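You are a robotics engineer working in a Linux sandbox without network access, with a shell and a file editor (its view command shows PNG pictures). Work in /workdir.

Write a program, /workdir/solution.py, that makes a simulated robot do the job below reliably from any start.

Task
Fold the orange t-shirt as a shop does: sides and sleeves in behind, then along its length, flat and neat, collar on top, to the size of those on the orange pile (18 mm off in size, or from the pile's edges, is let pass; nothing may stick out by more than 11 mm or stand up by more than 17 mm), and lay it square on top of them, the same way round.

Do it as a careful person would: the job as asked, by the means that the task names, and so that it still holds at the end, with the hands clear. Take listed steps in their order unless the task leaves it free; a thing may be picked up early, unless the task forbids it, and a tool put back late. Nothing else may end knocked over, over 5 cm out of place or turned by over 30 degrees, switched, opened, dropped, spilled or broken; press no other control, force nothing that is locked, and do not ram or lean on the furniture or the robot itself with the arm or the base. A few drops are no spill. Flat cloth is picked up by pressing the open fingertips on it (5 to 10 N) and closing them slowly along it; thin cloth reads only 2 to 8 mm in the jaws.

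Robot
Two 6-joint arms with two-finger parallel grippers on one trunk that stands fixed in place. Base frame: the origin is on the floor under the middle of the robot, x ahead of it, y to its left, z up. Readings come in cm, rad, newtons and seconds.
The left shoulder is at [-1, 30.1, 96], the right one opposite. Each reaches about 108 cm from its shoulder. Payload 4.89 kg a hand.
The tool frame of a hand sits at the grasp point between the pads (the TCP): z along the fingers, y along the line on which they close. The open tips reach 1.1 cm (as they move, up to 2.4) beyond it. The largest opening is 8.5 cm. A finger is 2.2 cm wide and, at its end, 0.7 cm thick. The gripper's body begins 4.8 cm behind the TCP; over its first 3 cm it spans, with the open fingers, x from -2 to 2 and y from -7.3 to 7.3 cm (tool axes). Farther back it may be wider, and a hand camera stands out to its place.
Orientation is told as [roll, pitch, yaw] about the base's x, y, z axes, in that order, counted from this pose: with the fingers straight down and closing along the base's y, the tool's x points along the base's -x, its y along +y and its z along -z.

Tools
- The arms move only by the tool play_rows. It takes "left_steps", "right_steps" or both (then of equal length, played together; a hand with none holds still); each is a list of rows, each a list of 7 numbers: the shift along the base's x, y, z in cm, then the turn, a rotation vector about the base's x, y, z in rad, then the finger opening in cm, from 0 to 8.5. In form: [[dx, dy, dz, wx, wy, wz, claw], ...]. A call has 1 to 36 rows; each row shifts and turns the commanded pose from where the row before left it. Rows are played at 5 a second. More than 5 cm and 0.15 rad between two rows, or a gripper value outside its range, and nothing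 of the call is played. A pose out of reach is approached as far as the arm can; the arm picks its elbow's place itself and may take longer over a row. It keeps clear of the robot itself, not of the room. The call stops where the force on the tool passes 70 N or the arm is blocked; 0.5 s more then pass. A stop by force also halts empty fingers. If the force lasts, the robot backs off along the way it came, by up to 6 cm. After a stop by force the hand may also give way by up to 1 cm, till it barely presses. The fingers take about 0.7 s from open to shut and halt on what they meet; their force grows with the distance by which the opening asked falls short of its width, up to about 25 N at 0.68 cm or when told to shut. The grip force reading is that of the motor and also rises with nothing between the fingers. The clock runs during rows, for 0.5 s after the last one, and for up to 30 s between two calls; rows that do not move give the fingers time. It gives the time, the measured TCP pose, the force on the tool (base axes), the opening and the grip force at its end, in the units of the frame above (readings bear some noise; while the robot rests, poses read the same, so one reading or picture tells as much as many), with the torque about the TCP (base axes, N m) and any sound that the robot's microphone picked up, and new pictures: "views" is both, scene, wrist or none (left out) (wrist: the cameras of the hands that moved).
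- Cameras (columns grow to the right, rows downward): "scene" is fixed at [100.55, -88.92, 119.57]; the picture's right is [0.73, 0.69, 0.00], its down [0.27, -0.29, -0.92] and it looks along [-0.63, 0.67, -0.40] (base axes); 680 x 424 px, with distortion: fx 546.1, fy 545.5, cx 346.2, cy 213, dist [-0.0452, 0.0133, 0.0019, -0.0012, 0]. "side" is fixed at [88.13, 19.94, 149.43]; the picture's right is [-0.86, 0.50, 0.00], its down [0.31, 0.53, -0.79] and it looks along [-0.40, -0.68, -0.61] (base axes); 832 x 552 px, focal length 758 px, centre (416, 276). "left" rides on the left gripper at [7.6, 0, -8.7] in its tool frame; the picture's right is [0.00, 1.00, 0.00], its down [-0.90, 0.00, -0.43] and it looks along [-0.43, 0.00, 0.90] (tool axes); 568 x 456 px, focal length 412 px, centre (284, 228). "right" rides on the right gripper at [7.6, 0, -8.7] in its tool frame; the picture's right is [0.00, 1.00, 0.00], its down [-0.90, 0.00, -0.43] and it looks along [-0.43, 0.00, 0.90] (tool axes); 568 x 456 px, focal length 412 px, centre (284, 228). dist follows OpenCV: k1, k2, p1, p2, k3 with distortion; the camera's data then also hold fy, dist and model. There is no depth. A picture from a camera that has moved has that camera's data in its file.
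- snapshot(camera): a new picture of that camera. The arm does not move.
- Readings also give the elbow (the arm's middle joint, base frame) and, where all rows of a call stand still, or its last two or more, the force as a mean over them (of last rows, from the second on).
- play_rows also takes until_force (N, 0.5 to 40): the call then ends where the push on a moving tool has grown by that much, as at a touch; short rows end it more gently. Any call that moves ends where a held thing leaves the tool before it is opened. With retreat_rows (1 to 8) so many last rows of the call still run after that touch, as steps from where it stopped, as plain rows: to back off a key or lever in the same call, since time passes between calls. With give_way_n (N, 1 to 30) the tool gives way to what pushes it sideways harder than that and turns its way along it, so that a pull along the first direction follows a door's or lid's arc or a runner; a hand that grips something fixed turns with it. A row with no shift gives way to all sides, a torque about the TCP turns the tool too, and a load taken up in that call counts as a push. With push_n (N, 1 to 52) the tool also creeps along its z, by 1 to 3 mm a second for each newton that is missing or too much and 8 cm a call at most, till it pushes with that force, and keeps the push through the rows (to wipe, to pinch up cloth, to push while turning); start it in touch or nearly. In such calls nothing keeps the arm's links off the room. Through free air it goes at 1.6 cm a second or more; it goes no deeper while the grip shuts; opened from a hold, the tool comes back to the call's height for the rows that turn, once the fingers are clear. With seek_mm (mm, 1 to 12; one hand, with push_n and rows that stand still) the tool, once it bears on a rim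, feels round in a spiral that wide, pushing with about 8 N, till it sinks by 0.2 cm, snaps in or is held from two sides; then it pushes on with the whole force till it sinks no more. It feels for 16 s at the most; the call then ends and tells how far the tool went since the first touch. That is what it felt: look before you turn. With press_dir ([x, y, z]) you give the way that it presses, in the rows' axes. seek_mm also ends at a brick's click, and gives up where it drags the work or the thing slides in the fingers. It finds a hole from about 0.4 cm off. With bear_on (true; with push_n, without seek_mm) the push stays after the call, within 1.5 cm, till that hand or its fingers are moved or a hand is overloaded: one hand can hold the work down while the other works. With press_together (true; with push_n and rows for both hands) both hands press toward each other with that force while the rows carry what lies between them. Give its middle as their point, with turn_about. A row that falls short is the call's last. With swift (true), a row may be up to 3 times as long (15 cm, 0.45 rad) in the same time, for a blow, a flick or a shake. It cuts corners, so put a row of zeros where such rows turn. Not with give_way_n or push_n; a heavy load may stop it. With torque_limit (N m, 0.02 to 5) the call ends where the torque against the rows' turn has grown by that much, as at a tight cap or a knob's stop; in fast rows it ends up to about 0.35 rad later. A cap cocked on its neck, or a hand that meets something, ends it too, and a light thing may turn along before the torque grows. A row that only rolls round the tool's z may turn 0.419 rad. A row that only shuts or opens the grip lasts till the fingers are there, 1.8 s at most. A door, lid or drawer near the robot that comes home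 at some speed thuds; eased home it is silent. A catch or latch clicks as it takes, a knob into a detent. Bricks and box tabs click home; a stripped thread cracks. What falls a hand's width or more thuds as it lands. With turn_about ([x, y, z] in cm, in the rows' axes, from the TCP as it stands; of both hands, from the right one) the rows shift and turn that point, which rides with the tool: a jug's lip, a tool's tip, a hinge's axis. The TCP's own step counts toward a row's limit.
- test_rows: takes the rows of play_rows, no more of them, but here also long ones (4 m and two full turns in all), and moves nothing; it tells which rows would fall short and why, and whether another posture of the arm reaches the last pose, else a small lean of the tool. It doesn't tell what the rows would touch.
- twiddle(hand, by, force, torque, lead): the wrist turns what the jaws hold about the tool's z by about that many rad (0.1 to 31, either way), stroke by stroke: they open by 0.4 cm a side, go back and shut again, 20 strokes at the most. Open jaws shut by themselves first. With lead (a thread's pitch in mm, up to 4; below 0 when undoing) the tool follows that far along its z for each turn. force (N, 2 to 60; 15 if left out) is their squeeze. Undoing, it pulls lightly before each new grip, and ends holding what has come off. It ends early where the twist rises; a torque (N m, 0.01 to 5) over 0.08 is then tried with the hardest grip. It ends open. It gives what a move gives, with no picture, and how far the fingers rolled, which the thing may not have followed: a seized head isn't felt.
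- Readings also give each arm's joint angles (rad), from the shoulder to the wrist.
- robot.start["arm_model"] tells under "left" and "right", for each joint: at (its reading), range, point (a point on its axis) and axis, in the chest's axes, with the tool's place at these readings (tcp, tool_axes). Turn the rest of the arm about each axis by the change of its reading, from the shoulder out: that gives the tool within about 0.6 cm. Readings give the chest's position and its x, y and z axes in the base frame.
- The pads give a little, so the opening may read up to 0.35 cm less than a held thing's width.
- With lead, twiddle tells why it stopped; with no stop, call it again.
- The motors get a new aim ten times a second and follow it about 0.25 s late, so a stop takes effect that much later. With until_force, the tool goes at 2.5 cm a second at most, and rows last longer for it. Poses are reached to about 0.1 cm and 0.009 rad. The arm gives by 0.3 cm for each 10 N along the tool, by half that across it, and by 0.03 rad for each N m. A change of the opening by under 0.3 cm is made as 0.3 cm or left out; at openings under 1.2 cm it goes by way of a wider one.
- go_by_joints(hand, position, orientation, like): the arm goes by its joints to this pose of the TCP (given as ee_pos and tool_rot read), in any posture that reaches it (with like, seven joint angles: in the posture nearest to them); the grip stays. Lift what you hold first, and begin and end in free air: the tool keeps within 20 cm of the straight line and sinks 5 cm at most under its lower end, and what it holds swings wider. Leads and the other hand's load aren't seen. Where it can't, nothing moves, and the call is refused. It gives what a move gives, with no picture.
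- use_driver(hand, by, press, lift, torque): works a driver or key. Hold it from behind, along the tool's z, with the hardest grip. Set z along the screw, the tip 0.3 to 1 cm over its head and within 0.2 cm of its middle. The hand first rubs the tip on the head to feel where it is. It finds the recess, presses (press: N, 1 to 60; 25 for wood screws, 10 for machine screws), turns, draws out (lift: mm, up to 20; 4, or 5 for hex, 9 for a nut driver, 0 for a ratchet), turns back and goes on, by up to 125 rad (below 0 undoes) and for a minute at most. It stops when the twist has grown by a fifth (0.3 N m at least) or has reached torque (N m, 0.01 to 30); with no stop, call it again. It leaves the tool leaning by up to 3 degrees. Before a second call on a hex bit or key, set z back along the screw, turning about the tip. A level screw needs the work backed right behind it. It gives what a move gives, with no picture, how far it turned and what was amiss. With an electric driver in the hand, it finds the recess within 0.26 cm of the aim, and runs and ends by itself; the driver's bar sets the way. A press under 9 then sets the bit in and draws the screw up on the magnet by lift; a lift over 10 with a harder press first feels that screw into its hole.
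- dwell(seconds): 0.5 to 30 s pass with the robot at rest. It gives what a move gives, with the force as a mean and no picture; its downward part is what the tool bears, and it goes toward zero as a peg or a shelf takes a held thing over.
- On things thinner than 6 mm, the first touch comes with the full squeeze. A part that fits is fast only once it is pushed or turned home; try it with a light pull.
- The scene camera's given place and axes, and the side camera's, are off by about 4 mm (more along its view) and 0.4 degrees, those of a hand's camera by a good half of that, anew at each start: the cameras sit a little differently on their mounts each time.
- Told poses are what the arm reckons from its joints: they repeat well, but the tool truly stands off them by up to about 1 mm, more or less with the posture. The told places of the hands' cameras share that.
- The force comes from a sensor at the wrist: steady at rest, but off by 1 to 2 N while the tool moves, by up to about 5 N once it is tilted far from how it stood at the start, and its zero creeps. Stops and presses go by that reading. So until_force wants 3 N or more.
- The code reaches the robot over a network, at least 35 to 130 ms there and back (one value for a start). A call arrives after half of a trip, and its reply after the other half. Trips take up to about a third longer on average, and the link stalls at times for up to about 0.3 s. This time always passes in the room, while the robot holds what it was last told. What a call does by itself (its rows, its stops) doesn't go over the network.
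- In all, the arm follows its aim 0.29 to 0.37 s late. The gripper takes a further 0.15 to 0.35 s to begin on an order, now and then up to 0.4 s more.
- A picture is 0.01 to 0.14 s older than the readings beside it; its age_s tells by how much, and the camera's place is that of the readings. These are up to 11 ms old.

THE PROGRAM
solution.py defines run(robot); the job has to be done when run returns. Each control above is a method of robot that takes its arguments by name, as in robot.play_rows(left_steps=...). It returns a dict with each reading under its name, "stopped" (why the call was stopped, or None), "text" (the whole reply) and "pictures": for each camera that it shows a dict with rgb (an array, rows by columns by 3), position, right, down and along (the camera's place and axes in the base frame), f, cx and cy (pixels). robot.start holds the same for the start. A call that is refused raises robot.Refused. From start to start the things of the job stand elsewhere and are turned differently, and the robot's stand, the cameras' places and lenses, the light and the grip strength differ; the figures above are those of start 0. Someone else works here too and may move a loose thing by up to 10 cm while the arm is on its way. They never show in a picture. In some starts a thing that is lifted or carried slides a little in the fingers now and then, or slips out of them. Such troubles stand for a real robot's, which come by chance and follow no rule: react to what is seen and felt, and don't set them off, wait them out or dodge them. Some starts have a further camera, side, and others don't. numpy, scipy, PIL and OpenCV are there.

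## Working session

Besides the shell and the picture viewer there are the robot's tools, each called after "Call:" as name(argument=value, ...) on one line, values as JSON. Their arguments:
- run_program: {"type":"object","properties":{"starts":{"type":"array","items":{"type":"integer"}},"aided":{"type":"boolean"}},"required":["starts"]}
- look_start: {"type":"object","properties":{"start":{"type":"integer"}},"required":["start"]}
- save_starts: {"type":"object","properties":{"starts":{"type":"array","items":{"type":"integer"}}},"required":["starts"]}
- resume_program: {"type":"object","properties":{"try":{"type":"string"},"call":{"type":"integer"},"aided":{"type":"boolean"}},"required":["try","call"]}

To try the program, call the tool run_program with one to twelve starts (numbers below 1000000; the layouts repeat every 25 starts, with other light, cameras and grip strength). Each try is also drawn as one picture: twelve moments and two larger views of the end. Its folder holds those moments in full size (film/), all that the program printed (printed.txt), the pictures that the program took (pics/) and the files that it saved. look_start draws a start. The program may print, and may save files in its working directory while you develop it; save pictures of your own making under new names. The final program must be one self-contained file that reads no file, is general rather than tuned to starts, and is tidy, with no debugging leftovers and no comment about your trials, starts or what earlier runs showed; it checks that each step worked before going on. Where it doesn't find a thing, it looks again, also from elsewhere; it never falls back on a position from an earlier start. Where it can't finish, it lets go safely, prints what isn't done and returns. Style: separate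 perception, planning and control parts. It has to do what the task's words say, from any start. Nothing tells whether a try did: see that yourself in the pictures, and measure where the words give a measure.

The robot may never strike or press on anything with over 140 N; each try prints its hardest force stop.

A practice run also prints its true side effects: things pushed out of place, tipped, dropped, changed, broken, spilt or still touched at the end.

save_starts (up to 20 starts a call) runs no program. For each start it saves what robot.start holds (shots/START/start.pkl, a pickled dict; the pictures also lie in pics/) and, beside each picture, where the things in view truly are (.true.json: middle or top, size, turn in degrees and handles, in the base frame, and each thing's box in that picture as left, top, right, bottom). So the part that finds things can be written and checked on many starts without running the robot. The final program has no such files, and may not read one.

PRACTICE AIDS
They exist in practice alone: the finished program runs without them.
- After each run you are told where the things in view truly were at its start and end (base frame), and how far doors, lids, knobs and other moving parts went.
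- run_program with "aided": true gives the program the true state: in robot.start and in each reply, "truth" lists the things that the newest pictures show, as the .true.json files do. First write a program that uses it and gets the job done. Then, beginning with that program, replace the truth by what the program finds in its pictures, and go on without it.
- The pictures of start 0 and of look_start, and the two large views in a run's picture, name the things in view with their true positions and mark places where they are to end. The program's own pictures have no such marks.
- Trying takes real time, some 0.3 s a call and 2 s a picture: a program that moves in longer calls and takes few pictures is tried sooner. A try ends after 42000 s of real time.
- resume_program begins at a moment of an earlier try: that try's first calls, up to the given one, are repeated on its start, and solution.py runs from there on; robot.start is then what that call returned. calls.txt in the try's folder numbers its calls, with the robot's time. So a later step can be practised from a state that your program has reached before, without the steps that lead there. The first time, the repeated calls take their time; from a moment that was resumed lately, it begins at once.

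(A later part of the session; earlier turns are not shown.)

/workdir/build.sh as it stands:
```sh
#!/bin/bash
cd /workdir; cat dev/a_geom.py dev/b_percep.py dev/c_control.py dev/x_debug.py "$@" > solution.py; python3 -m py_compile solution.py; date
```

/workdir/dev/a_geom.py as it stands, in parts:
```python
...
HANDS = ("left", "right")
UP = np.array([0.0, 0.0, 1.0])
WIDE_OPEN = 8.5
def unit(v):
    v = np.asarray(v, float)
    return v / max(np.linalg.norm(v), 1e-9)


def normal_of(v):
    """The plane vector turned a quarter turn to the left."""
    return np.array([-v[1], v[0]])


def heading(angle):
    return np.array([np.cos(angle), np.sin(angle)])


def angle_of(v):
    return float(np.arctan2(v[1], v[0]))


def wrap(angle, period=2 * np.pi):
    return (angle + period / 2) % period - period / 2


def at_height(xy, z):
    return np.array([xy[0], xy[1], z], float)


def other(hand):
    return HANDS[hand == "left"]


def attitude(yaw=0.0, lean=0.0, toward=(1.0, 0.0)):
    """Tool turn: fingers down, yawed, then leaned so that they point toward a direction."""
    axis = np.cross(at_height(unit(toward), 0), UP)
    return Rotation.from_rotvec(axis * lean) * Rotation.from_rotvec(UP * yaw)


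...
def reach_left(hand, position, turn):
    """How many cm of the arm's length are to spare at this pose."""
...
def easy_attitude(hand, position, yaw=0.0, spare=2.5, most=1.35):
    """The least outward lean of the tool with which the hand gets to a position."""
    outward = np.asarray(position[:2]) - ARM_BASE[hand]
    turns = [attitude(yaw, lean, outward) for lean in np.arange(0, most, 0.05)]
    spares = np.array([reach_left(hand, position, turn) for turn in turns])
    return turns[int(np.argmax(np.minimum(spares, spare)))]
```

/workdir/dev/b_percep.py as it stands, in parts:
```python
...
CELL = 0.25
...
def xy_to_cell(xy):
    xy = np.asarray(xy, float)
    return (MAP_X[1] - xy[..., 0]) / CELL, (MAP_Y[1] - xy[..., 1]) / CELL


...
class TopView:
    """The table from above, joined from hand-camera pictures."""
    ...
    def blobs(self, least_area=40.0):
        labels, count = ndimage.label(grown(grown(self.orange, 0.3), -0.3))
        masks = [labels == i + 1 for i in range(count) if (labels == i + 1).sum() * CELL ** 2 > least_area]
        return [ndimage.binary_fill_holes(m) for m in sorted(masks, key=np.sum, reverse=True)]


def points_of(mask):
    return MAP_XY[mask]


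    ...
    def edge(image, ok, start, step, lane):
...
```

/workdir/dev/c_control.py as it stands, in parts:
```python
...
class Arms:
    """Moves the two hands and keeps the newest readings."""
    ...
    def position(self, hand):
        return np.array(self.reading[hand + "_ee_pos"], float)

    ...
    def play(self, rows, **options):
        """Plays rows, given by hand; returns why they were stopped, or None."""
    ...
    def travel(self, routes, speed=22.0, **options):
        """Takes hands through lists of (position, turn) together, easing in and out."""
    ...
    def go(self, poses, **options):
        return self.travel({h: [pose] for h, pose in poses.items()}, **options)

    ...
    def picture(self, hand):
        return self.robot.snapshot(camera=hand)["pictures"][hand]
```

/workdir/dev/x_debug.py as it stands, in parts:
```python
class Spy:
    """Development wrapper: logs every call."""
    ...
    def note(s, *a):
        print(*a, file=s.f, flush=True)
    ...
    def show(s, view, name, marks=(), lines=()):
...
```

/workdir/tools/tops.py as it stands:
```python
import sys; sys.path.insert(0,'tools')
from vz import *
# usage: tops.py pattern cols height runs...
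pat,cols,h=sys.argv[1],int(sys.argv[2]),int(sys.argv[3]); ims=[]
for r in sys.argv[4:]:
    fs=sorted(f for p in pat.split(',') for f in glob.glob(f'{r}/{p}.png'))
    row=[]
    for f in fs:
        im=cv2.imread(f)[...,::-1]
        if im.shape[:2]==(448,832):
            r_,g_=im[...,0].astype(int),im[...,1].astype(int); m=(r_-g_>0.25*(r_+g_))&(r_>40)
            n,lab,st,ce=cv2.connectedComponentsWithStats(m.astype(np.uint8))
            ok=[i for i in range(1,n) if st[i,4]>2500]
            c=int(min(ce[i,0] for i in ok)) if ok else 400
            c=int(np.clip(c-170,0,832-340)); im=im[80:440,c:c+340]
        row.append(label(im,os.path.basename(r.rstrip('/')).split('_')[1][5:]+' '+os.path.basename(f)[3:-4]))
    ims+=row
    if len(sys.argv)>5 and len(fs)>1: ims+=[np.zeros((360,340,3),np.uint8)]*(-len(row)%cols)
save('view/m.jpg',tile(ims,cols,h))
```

View /workdir/view/m.jpg

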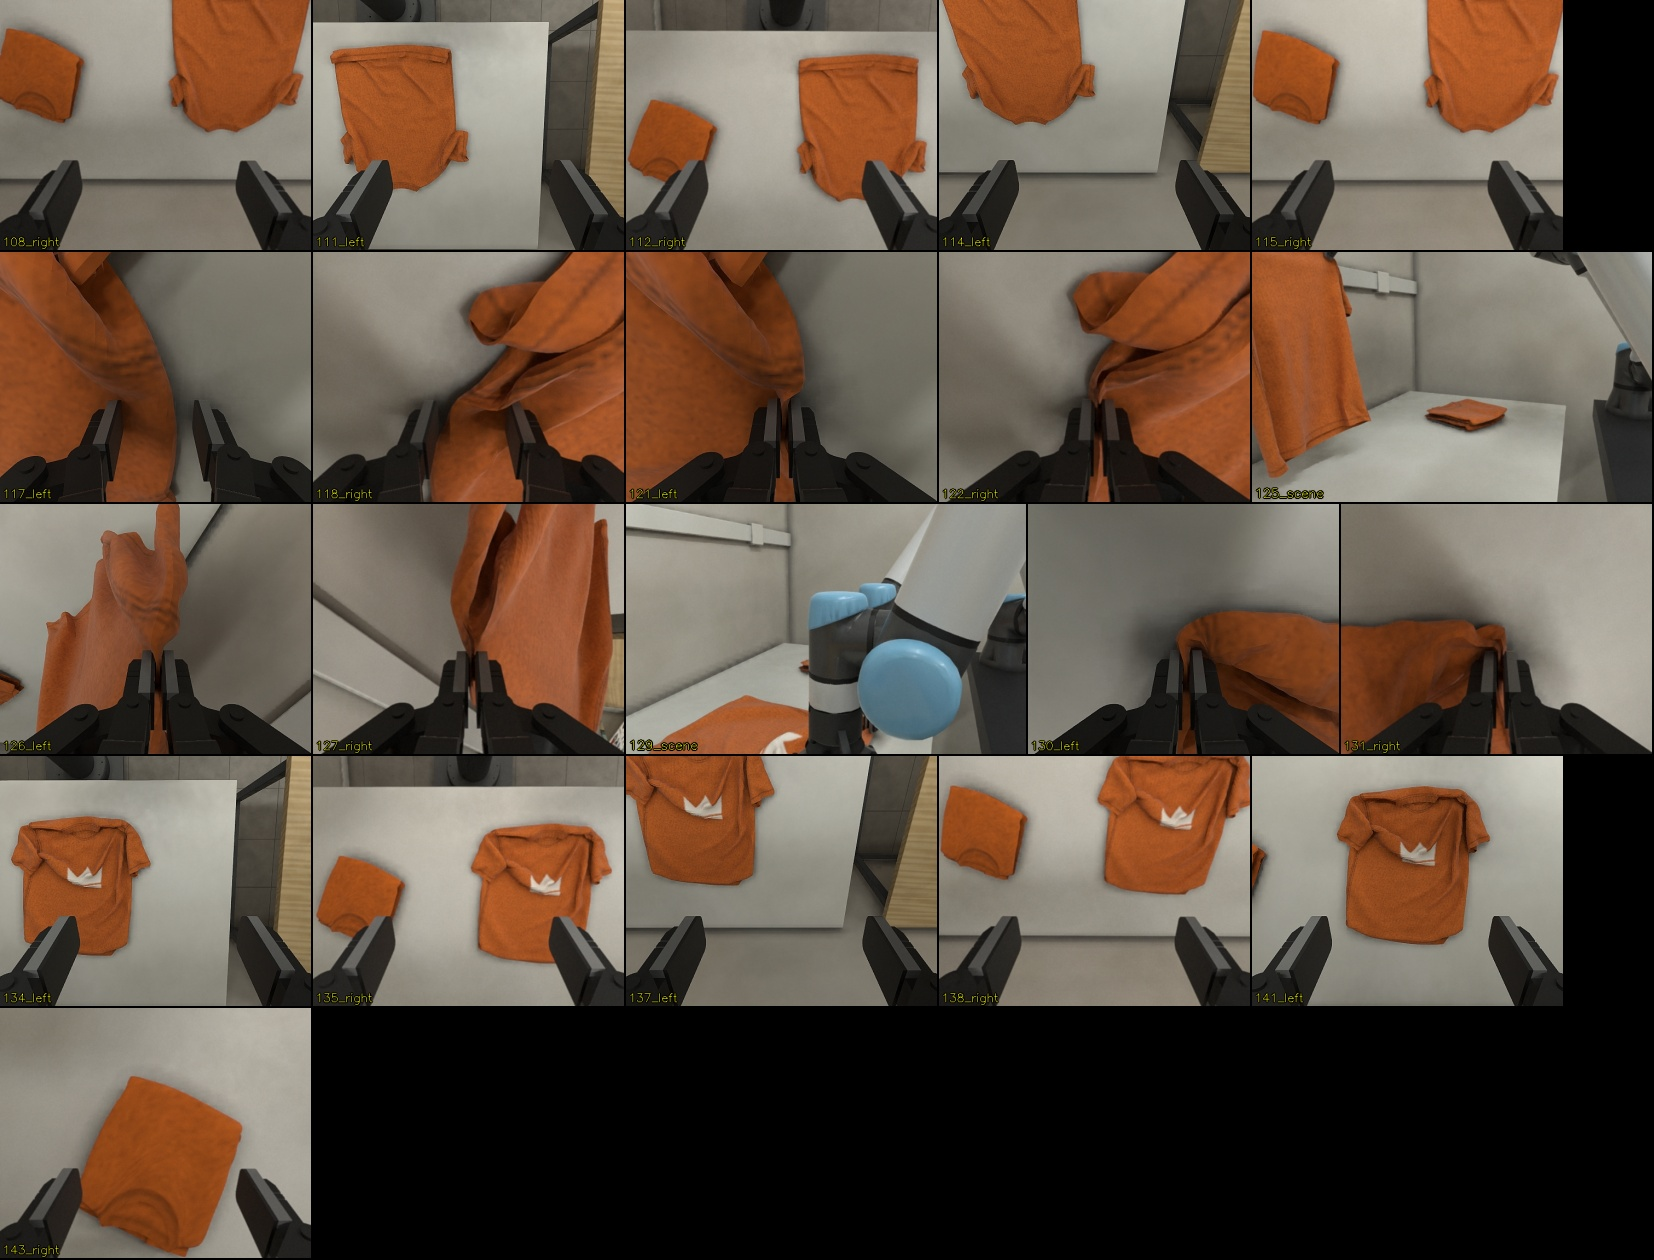

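```bash
cd /workdir; cat > dev/job1.py <<'E'


TIP = 2.4
SIGN = {'left': 1, 'right': -1}


def tip_reach(opening):
    return TIP - (5.72 - np.sqrt(5.72 ** 2 - (opening / 2 - 0.49) ** 2))


HALF = np.array([(0, 0), (17.25, 0), (17.25, 29.5), (22.5, 27.5), (26.5, 36.5), (14.5, 43), (5.3, 47.8), (0, 46.3)])
OUTLINE = np.vstack([HALF[1:], HALF[-2:0:-1] * (-1, 1)])


def resample(poly, step=1.0):
    out = []
    for a, b in zip(poly, np.roll(poly, -1, 0)):
        n = max(int(np.linalg.norm(b - a) / step), 1)
        out += [a + (b - a) * k / n for k in range(n)]
    return np.array(out)


class Frame:
    def __init__(s, origin, up):
        s.o = np.array(origin, float); s.up = unit(up); s.side = normal_of(s.up)
    def world(s, uv):
        uv = np.asarray(uv, float); return s.o + uv[..., :1] * s.side + uv[..., 1:] * s.up
    def local(s, xy):
        d = np.asarray(xy, float) - s.o; return np.stack([d @ s.side, d @ s.up], -1)


def signed_distance(mask):
    return (ndimage.distance_transform_edt(~mask) - ndimage.distance_transform_edt(mask)) * CELL


def fit_flat(mask):
    from scipy.optimize import minimize
    sd = signed_distance(mask); pts = resample(OUTLINE); w = np.where(np.abs(pts[:, 0]) > 17.5, .3, 1)
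    def cost(p, scale):
        f = Frame(p[:2], heading(p[2] / 20)); d = ndimage.map_coordinates(sd, xy_to_cell(f.world(pts - (0, 24))), order=1, mode='nearest')
        return np.mean(w * np.log1p((d / scale) ** 2))
    c = points_of(mask).mean(0)
    best = min((minimize(cost, [*c, a * 20], (2.,), method='Powell') for a in np.arange(0, 6.28, .79)), key=lambda r: r.fun)
    p = minimize(cost, best.x, (.5,), method='Powell').x
    up = heading(p[2] / 20)
    return Frame(p[:2] - 24 * up, up)


class Job:
    def __init__(s, robot):
        s.robot = robot; s.arms = Arms(robot); s.z = 74.0

    def park(s, h):
        return (np.array([42., 40 * SIGN[h] if h == 'left' else -32, 118.]), attitude())

    def look(s, name, c, h='left', z=.5, height=50):
        a = s.arms
        a.grip[h] = WIDE_OPEN
        pics = []
        for dx, lean in ((-6, -.3), (-6, 0.0)):
            p = np.array([c[0] + dx, c[1], s.z + height])
            while reach_left(h, p, attitude(0, -.3)) < 1: p += (-1, 0, -0.3)
            r = {h: [(p, attitude(0, lean))]}
            if not pics:
                r = {k: [(at_height(a.position(k), max(a.position(k)[2], s.z + 14)), a.turn(k)), (p, attitude(0, lean)) if k == h else s.park(k)] for k in HANDS}
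            a.travel(r)
            pics.append(a.picture(h))
        s.view = TopView(pics, s.z + z)
        s.robot.show(s.view, name)
        return s.shirt()

    def shirt(s):
        return max((m for m in s.view.blobs() if np.linalg.norm(points_of(m).mean(0) - s.pile) > 14), key=np.sum)

    def tip_pose(s, xy, z, yaw, lean=0., toward=(1, 0)):
        turn = attitude(yaw, lean, toward)
        return at_height(xy, s.z + z) - TIP * turn.apply(-UP), turn

    def yaw_for(s, h, closing, prefer=None):
        prefer = -0.5 * SIGN[h] if prefer is None else prefer
        return prefer + wrap(angle_of(closing) - np.pi / 2 - prefer, np.pi)

    def pinch(s, targets, opening=4.0, thick=0.3, force=6, prefer=None, pics=False):
        a = s.arms; routes = {}; yaws = {}
        for h, (xy, closing) in targets.items():
            a.grip[h] = opening
            yaws[h] = yaw = s.yaw_for(h, closing, prefer)
            turn = easy_attitude(h, at_height(xy, s.z + 8), yaw)
            p = at_height(xy, s.z + thick) - turn.apply(-UP) * tip_reach(opening)
            routes[h] = [(p + 7 * UP, turn), (p + 0.1 * UP, turn)]
        a.travel(routes)
        if pics:
            for h in targets: a.picture(h)
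        a.play({h: [[0, 0, 0, 0, 0, 0, opening]] * 3 for h in targets}, push_n=force)
        ws = [*np.arange(opening - 0.7, 1.25, -0.7), 0, 0, 0]
        rise = np.diff([tip_reach(w) for w in [opening, opening, *ws[:-1]]])
        a.play({h: [[0.03 * (-1) ** i, 0, dz, 0, 0, 0, w] for i, (w, dz) in enumerate(zip(ws, rise))] for h in targets})
        if pics:
            for h in targets: a.picture(h)
        return yaws

    def release(s, hands, opening=3.0, back=None):
        a = s.arms; rows = {}
        for h in hands:
            f = a.turn(h).apply(-UP); b = np.zeros(3) if back is None else at_height(back, 0)
            rows[h] = [[0, 0, 0.02, 0, 0, 0, opening]] * 4 + [[*(b - f * k + UP * u), 0, 0, 0, opening] for k, u in ((.7, 0), (1.5, .2), (2, 1), (1, 3))]
        a.play(rows)

    def fold_point(s, h, start, end, lean, opening=3.6, inset=0.9, end_z=1.5, rise=.6, name=''):
        """start: point on the cloth's edge."""
        a = s.arms; d = unit(end - start); R = np.linalg.norm(end - start) / 2
        yaw = s.pinch({h: (start + inset * d, d)}, opening, pics=True)[h]
        route = []
        p0 = start + inset * d; p1 = end - inset * d
        for t in np.linspace(0, 1, 7)[1:]:
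            k = (1 - np.cos(np.pi * t)) / 2
            route.append(s.tip_pose(p0 + (p1 - p0) * k, end_z * k + rise * R * np.sin(np.pi * t), yaw, lean * t, -d))
        a.travel({h: route}, speed=15)
        a.picture(h)
        s.release([h])
E
cat > dev/e5.py <<'E'


def edge_u(mask, f, v, sg, band=1.0):
    L = f.local(points_of(mask)); sel = L[np.abs(L[:, 1] - v) < band]
    return sg * np.max(sg * sel[:, 0])


def edge_v(mask, f, u, sg, band=0.5):
    L = f.local(points_of(mask)); sel = L[np.abs(L[:, 0] - u) < band]
    return sg * np.max(sg * sel[:, 1])


def cuff(mask, f, sg):
    L = f.local(points_of(mask)); d = unit([sg * 1, -0.35]); L = L[L[:, 1] > 24]
    k = L @ d
    return L[k > k.max() - 0.8].mean(0), d


def run(robot):
    j = Job(Spy(robot)); a = j.arms; note = j.robot.note
    j.pile = np.array([59, -34.4]); mid = 15
    m = j.look('sleeves', (52, 22)); pts = points_of(m)
    tg = {}
    for h in HANDS:
        c = pts[np.argmax(pts @ [1, 0.6 * SIGN[h]])]
        tg[h] = (c - [0.9, SIGN[h] * 1.8], np.array([1., 0]))
    yaw = j.pinch(tg, 3.6, pics=True)
    gap = np.linalg.norm(a.position('left') - a.position('right')) - 0.3
    P = lambda h, x, z, lean: j.tip_pose([x, mid + SIGN[h] * gap / 2], z, yaw[h], lean)
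    a.travel({h: [P(h, 66, 20, 0), P(h, 76, 42, .6), P(h, 84, 50, 1.0)] for h in HANDS})
    robot.snapshot(camera='scene')
    a.travel({h: [P(h, 80, 46, .9), P(h, 62, 25, .6), P(h, 45, 6, .5), P(h, 40, 1.2, .5)] for h in HANDS}, speed=18)
    for h in HANDS: a.picture(h)
    j.release(HANDS)
    m = j.look('hem', (62, mid)); f = fit_flat(m)
    j.robot.show(j.view, 'hemfit', lines=[f.world(OUTLINE)])
    # sleeves out
    tg = {}; goal = {}
    for h in HANDS:
        c, d = cuff(m, f, SIGN[h]); dw = f.world(d) - f.o
        tg[h] = (f.world(c - 0.9 * d), dw); goal[h] = f.world(np.array([SIGN[h] * 24.5, 32.]) - 0.9 * d)
    yaw = j.pinch(tg, 3.6, pics=True)
    a.travel({h: [j.tip_pose((tg[h][0] + goal[h]) / 2, 2, yaw[h]), j.tip_pose(goal[h], .6, yaw[h])] for h in HANDS}, speed=10)
    j.release(HANDS)
    m = j.look('flat', (62, mid)); f = fit_flat(m)
    j.robot.show(j.view, 'flatfit', lines=[f.world(OUTLINE)])
    W = 10.75
    for sg, lean in ((1, 0.0), (-1, 0.6)):
        h = 'left' if sg > 0 else 'right'
        u = edge_u(m, f, 2.5, sg); c, d = cuff(m, f, sg)
        note('side', sg, u, c)
        j.fold_point(h, f.world([u, 2.5]), f.world([2 * sg * W - u, 2.5]), lean)
        j.look('hemcorner', (62, mid))
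        a.go({other(h): j.park(other(h))})
        j.fold_point(h, f.world(c), f.world([2 * sg * W - c[0], c[1]]), lean)
        m2 = j.look('side', (62, mid))
        note('edge', [round(edge_u(m2, f, v, sg), 1) for v in range(2, 46, 4)])
    m = m2
    tg = {}; top = edge_v(m, f, 0, 1, 8)
    for h in HANDS:
        u = edge_u(m, f, 2, SIGN[h]) - SIGN[h] * 2.2
        tg[h] = (f.world([u, edge_v(m, f, u, -1) + 0.9]), f.up)
    yaw = j.pinch(tg, 3.6, thick=0.6, pics=True)
    routes = {h: [] for h in HANDS}
    for h in HANDS:
        p0 = tg[h][0]; p1 = f.world([f.local(p0)[0], top - 1.5])
        for t in np.linspace(0, 1, 9)[1:]:
            k = (1 - np.cos(np.pi * t)) / 2
            routes[h].append(j.tip_pose(p0 + (p1 - p0) * k, 2.5 * k + 15 * np.sin(np.pi * t), yaw[h], .4 * t, -f.up))
    a.travel(routes, speed=16)
    for h in HANDS: a.picture(h)
    j.release(HANDS)
    j.look('folded', (72, mid), z=1.5, height=40)
    robot.snapshot(camera='scene')
E
./build.sh dev/job1.py dev/e5.py
```

```text
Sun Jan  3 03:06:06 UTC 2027
```

Call:
resume_program(try="006_start1", call=69, aided=true)

```text
start 1: the program ran to its end; ended at 305 s after 100 calls; force stops 0; side effects: none; picture: runs/008_start1/film.png
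truly, at the start (base frame, cm): orange t-shirt middle [61.3, 6.3, 77.5], its own corners (two of the hem, then the upper outer ends) [[53.9, 9.4, 74.2], [61.6, 8.5, 74.1], [59.4, -3.6, 74.1], [58.1, 15.2, 74.3]], the middle of its top edge [68.2, -1.8, 74.2], 17% lying open; folded orange t-shirt middle [59.0, -34.4, 77.1], turned -112.0 degrees; folded orange t-shirt middle [60.0, -34.1, 75.0], turned -115.0 degrees
truly, at the end (base frame, cm): orange t-shirt middle [73.8, 5.4, 75.8], its own corners (two of the hem, then the upper outer ends) [[82.5, -2.8, 74.2], [82.0, 10.3, 74.8], [65.7, 17.1, 76.5], [67.3, -6.3, 74.7]], the middle of its top edge [85.8, 9.2, 74.1], 29% lying open; folded orange t-shirt middle [59.0, -34.4, 77.1], turned -112.0 degrees
```

```bash
cd /workdir; cut -c1-230 runs/008_start1/log.txt | grep -v snap | sed -n '3,22p'; grep -E "^(side|edge)" runs/008_start1/log.txt; tail -4 runs/008_start1/log.txt | cut -c1-200; python3 tools/tops.py 'top*' 4 400 runs/008_start1
```

```text
  truth sleeves {'own_corners': [[64.2, 4.2, 74.3], [64.5, 38.0, 74.2], [36.2, 47.8, 75.4], [37.2, -3.7, 74.7]], 'neck': [41.4, 21.6, 74.6], 'top_z': 76.5, 'lies_open': 0.71}
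#5 [7s] t=144.9 n=16   L[63.63, 37.24, 76.65] [-0.0, 0.0, -1.57] F[-0.5, 1.5, 1.9] o3.65 g0.1 R[63.02, 6.72, 76.63] [-0.0, 0.01, 1.57] F[0.1, -0.2, 0.3] o3.69 g0.1
#8 [16s] t=146.4 n=3 {'push_n': 6}  L[63.62, 37.23, 76.56] [-0.0, 0.0, -1.57] F[0.0, 1.0, 3.8] o3.65 g0.3 R[63.11, 6.76, 76.51] [-0.0, 0.0, 1.57] F[-1.1, -1.0, 6.4] o3.69 g1.4
#9 [43s] t=149.8 n=6   L[63.54, 37.23, 76.7] [-0.0, 0.01, -1.57] F[-0.5, 0.2, 2.6] o0.23 g41.0 R[63.12, 6.76, 76.65] [-0.0, -0.0, 1.57] F[-1.1, -0.1, 5.9] o0.27 g41.1
#12 [73s] t=153.7 n=15   L[82.01, 30.05, 125.24] [1.0, 0.0, -1.58] F[-0.2, 1.9, -1.0] o0.23 g41.6 R[81.92, -0.12, 125.04] [-1.0, 0.0, 1.56] F[0.3, -2.4, -2.2] o0.23 g40.2
#13 [105s] t=158.2 n=19   L[42.29, 30.11, 80.57] [0.5, 0.0, -1.57] F[0.4, 0.9, 0.3] o0.23 g40.9 R[40.16, -0.11, 78.51] [-0.5, -0.0, 1.57] F[0.3, -1.2, -0.2] o0.23 g40.6
#16 [118s] t=160.5 n=8   L[42.3, 30.1, 80.57] [0.5, 0.0, -1.57] F[0.8, 1.1, 0.1] o3.04 g0.1 R[39.85, -0.13, 79.15] [-0.5, -0.0, 1.57] F[-0.4, -1.2, -1.4] o2.96 g0.1
#17 [126s] t=164.4 n=16   L[55.98, 15.06, 124.1] [0.0, 0.3, 0.01] F[-0.5, 0.6, 0.8] o8.51 g0.0 R[41.99, -32.01, 117.96] [-0.0, 0.0, -0.0] F[-0.4, 0.3, -0.7] o2.96 g0.1
#19 [128s] t=166.2 n=4   L[56.02, 15.04, 123.97] [-0.0, 0.0, -0.0] F[-0.2, 0.9, -0.5] o8.51 g0.1
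  truth hem {'own_corners': [[38.7, -2.1, 76.0], [40.4, 31.3, 75.7], [75.4, 36.3, 74.2], [63.2, -1.4, 74.1]], 'neck': [82.0, 14.4, 74.4], 'top_z': 77.4, 'lies_open': 0.8}
  truth hemfit {'own_corners': [[38.7, -2.1, 76.0], [40.4, 31.3, 75.7], [75.4, 36.3, 74.2], [63.2, -1.4, 74.1]], 'neck': [82.0, 14.4, 74.4], 'top_z': 77.4, 'lies_open': 0.8}
#21 [133s] t=170.3 n=15   L[72.06, 35.56, 76.68] [0.0, -0.0, 0.31] F[-0.2, 0.5, 1.4] o3.65 g0.3 R[63.18, -1.26, 76.83] [0.0, 0.0, -0.36] F[-0.8, 0.2, 4.6] o3.69 g0.6
#24 [147s] t=171.8 n=3 {'push_n': 6}  L[72.07, 35.55, 76.63] [-0.0, -0.0, 0.31] F[-0.5, 0.8, 5.8] o3.65 g0.0 R[63.2, -1.24, 76.81] [0.01, -0.0, -0.36] F[-1.1, 0.2, 5.4] o3.69 g0.8
#25 [190s] t=176.1 n=6   L[72.12, 35.55, 76.76] [0.0, -0.0, 0.31] F[-0.4, -0.5, 5.1] o0.19 g41.0 R[63.24, -1.22, 76.94] [0.0, -0.0, -0.36] F[-0.5, -0.2, 5.1] o0.3 g40.8
#28 [216s] t=178.5 n=7   L[70.92, 38.01, 76.83] [-0.01, 0.0, 0.32] F[0.4, -11.9, 0.6] o0.19 g40.6 R[69.8, -8.57, 77.03] [0.02, 0.0, -0.35] F[-1.9, 13.0, 4.3] o0.3 g40.7
#29 [246s] t=183.4 n=8   L[70.92, 38.46, 86.14] [0.0, 0.0, 0.32] F[0.0, 1.3, 0.4] o3.0 g0.0 R[69.82, -9.04, 86.21] [-0.0, 0.0, -0.36] F[-0.7, 0.1, -0.5] o3.04 g0.0
#30 [247s] t=186.8 n=13   L[56.02, 15.04, 124.0] [-0.0, 0.3, -0.0] F[-1.0, -0.1, -0.3] o8.51 g0.1 R[42.0, -32.03, 118.04] [0.0, 0.0, 0.0] F[-0.3, 0.3, -0.5] o3.04 g0.1
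#32 [249s] t=189.5 n=4   L[55.99, 15.02, 124.1] [0.0, 0.0, 0.0] F[-0.4, 0.6, 0.3] o8.51 g0.0
  truth flat {'own_corners': [[45.3, -12.0, 74.7], [48.9, 22.6, 75.5], [65.6, 21.7, 75.2], [69.4, -9.4, 74.1]], 'neck': [85.2, 9.3, 74.2], 'top_z': 78.2, 'lies_open': 0.67}
  truth flatfit {'own_corners': [[45.3, -12.0, 74.7], [48.9, 22.6, 75.5], [65.6, 21.7, 75.2], [69.4, -9.4, 74.1]], 'neck': [85.2, 9.3, 74.2], 'top_z': 78.2, 'lies_open': 0.67}
side 1 17.324990491590704 [17.09860356 24.9409597 ]
edge [np.float64(11.1), np.float64(11.4), np.float64(11.4), np.float64(11.5), np.float64(11.5), np.float64(11.3), np.float64(10.6), np.float64(12.6), np.float64(13.2), np.float64(12.5), np.float64(3.0)]
side -1 -17.196121694552918 [-16.26406236  25.88928883]
edge [np.float64(-10.2), np.float64(-10.4), np.float64(-10.4), np.float64(-10.1), np.float64(-9.5), np.float64(-10.2), np.float64(-11.2), np.float64(-11.4), np.float64(-10.6), np.float64(-7.3), np.float64(0.5)]
#96 snap left
#97 [855s] t=304.9 n=4   L[66.02, 15.1, 114.06] [-0.0, 0.01, 0.0] F[-0.3, 0.3, 0.0] o8.51 g0.1
#98 snap left
  truth folded {'own_corners': [[82.5, -2.8, 74.2], [82.0, 10.3, 74.8], [65.7, 17.1, 76.5], [67.3, -6.3, 74.7]], 'neck': [85.8, 9.2, 74.1], 'top_z': 79.6, 'lies_open': 0.29}
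```

View /workdir/view/m.jpg

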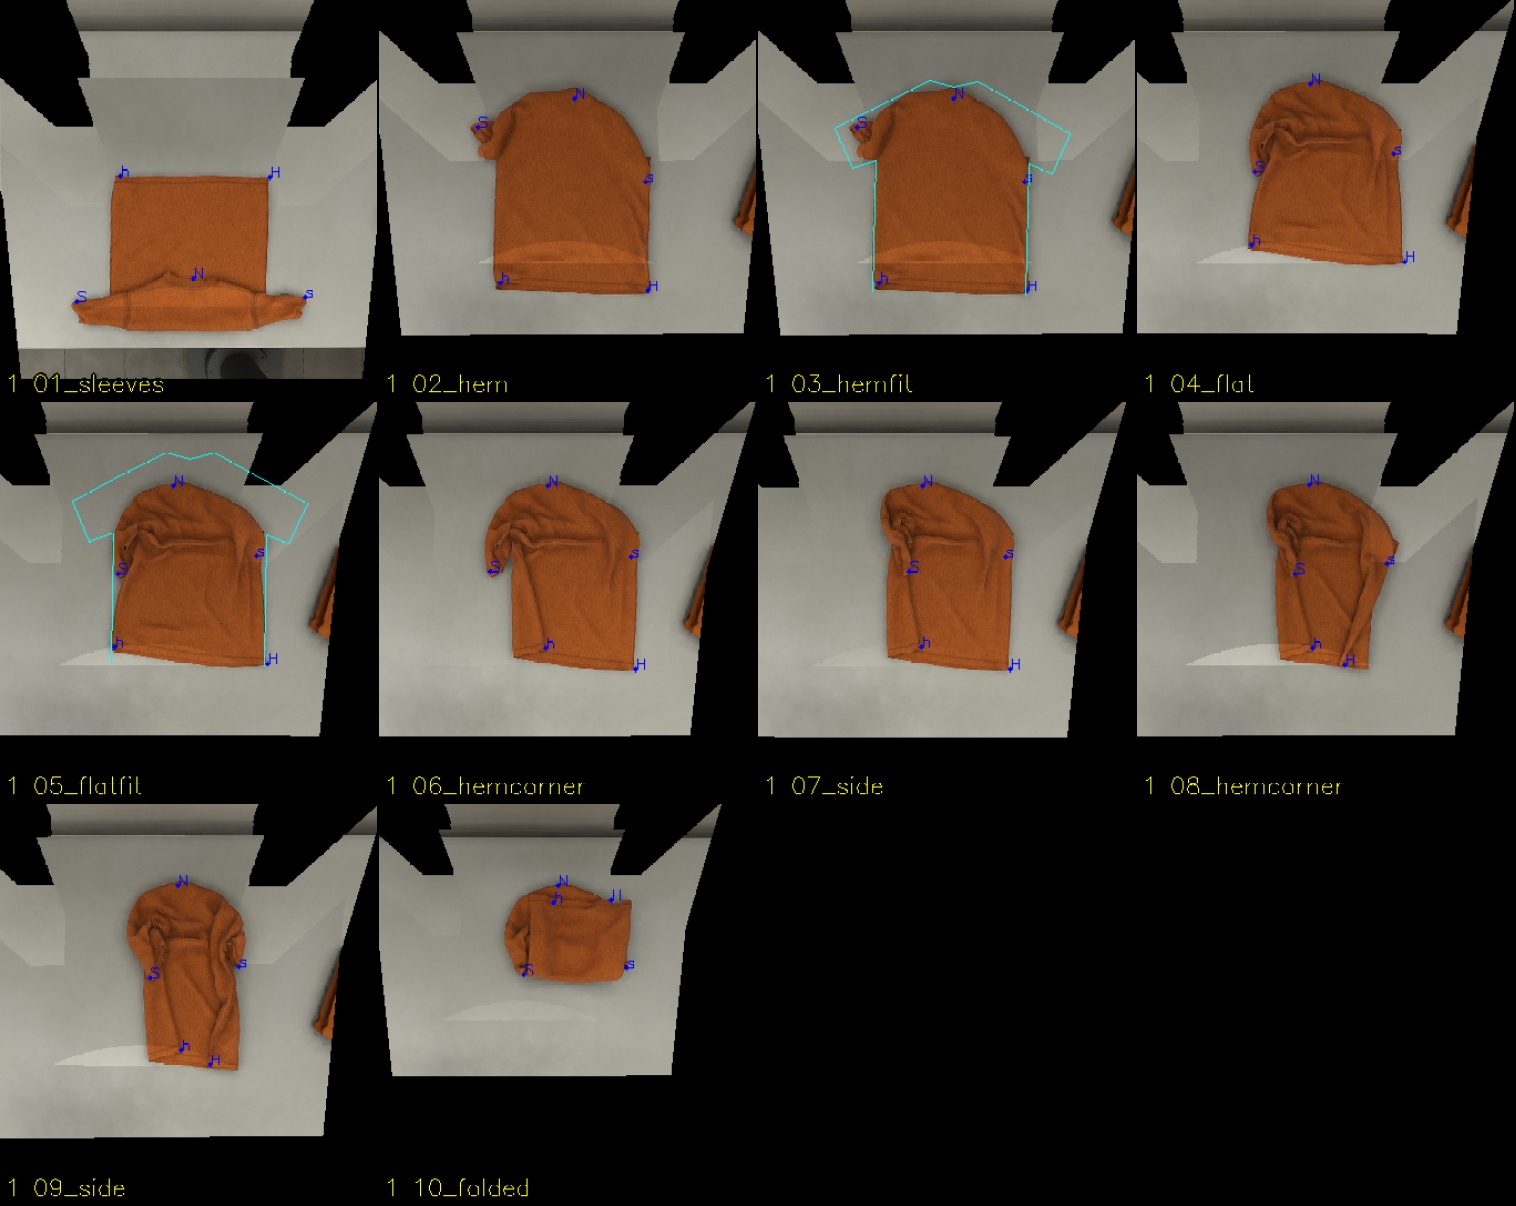

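```bash
cd /workdir; cat > dev/e6.py <<'E'

def run(robot):
    a = Arms(robot)
    a.go({'left': (np.array([60, 30, 105.]), attitude()), 'right': (np.array([55, -30, 105.]), attitude())})
    out = open('out.txt', 'w')
    def rows(h, poses):
        ps = [(a.position(h), a.turn(h))] + poses
        return [[*map(float, q - p), *map(float, (B * A.inv()).as_rotvec()), 3.0] for (p, A), (q, B) in zip(ps, ps[1:])]
    first = True
    for z in (77, 125):
      for yaw in (0, -1.57, 1.57):
        for lean in (-.5, 0, .5):
            for y in (10, 25, 40, 55):
                r = robot.test_rows(left_steps=rows('left', [(np.array([x, y, z], float), attitude(yaw, lean)) for x in range(56, 18, -2)]))
                if first: print({k: v for k, v in r.items() if k != 'text'}); first = False
                print('near', z, yaw, lean, y, '|', r['text'].replace('\n', ' / '), file=out)
    for y in (0, 15, 30):
        for ang in (0, 45, 70, 90, -45, -70, -90):
            d = heading(np.radians(90 - ang))
            c = np.array([62, y])
            L = [(at_height(c + d * g / 2, 77), attitude(-1.57 - np.radians(ang) if ang < 20 else -1.57)) for g in range(44, 6, -2)]
            R = [(at_height(c - d * g / 2, 77), attitude(1.57 - np.radians(ang) if ang > -20 else 1.57)) for g in range(44, 6, -2)]
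            r = robot.test_rows(left_steps=rows('left', L), right_steps=rows('right', R))
            print('pair', y, ang, '|', r['text'].replace('\n', ' / '), file=out)
E
./build.sh dev/e6.py
```

```text
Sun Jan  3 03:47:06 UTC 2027
```

Call:
run_program(starts=[4], aided=true)

```text
start 4: the program ran to its end; ended at 8 s after 94 calls; force stops 0; side effects: none; picture: runs/009_start4/film.png
truly, at the start (base frame, cm): orange t-shirt middle [57.4, -4.6, 77.5], its own corners (two of the hem, then the upper outer ends) [[49.4, -3.3, 74.2], [57.1, -2.3, 74.1], [58.0, -14.6, 74.1], [52.1, 3.3, 74.3]], the middle of its top edge [66.1, -10.7, 74.2], 17% lying open; folded orange t-shirt middle [49.4, -38.6, 77.1], turned -85.0 degrees; folded orange t-shirt middle [50.7, -37.8, 75.0], turned -88.0 degrees
truly, at the end (base frame, cm): orange t-shirt middle [57.4, -4.6, 77.5], its own corners (two of the hem, then the upper outer ends) [[49.4, -3.3, 74.2], [57.1, -2.3, 74.1], [58.0, -14.6, 74.1], [52.1, 3.3, 74.3]], the middle of its top edge [66.1, -10.7, 74.2], 17% lying open; folded orange t-shirt middle [49.4, -38.6, 77.1], turned -85.0 degrees; folded orange t-shirt middle [50.7, -37.8, 75.0], turned -88.0 degrees
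{'stopped': None, 'every row is in reach': '', 'truth': [{'name': 'orange t-shirt', 'centre': [57.4, -4.6, 77.5], 'corners': [[47.2, 3.2, 74.4], [53.6, -14.3, 74.6], [67.0, -11.8, 74.7], [62.0, 3.5, 75.0]], 'top_z': 86.8, 'own_corners': [[49.4, -3.3, 74.2], [57.1, -2.3, 74.1], [58.0, -14.6, 74.1], [52.1, 3.3, 74.3]], 'lies_open': 0.17, 'neck': [66.1, -10.7, 74.2]}, {'name': 'folded orange t-shirt', 'centre': [49.4, -38.6, 77.1], 'size': [21.5, 24.4, 2.1], 'yaw': -85.0, 'tilt': 0, 'foot_top_z': [76.1, 78.1]}, {'name': 'folded orange t-shirt', 'centre': [50.7, -37.8, 75.0], 'size': [21.5, 24.4, 2.1], 'yaw': -88.0, 'tilt': 0, 'foot_top_z': [73.8, 76.2]}], 'pictures': {}}
```

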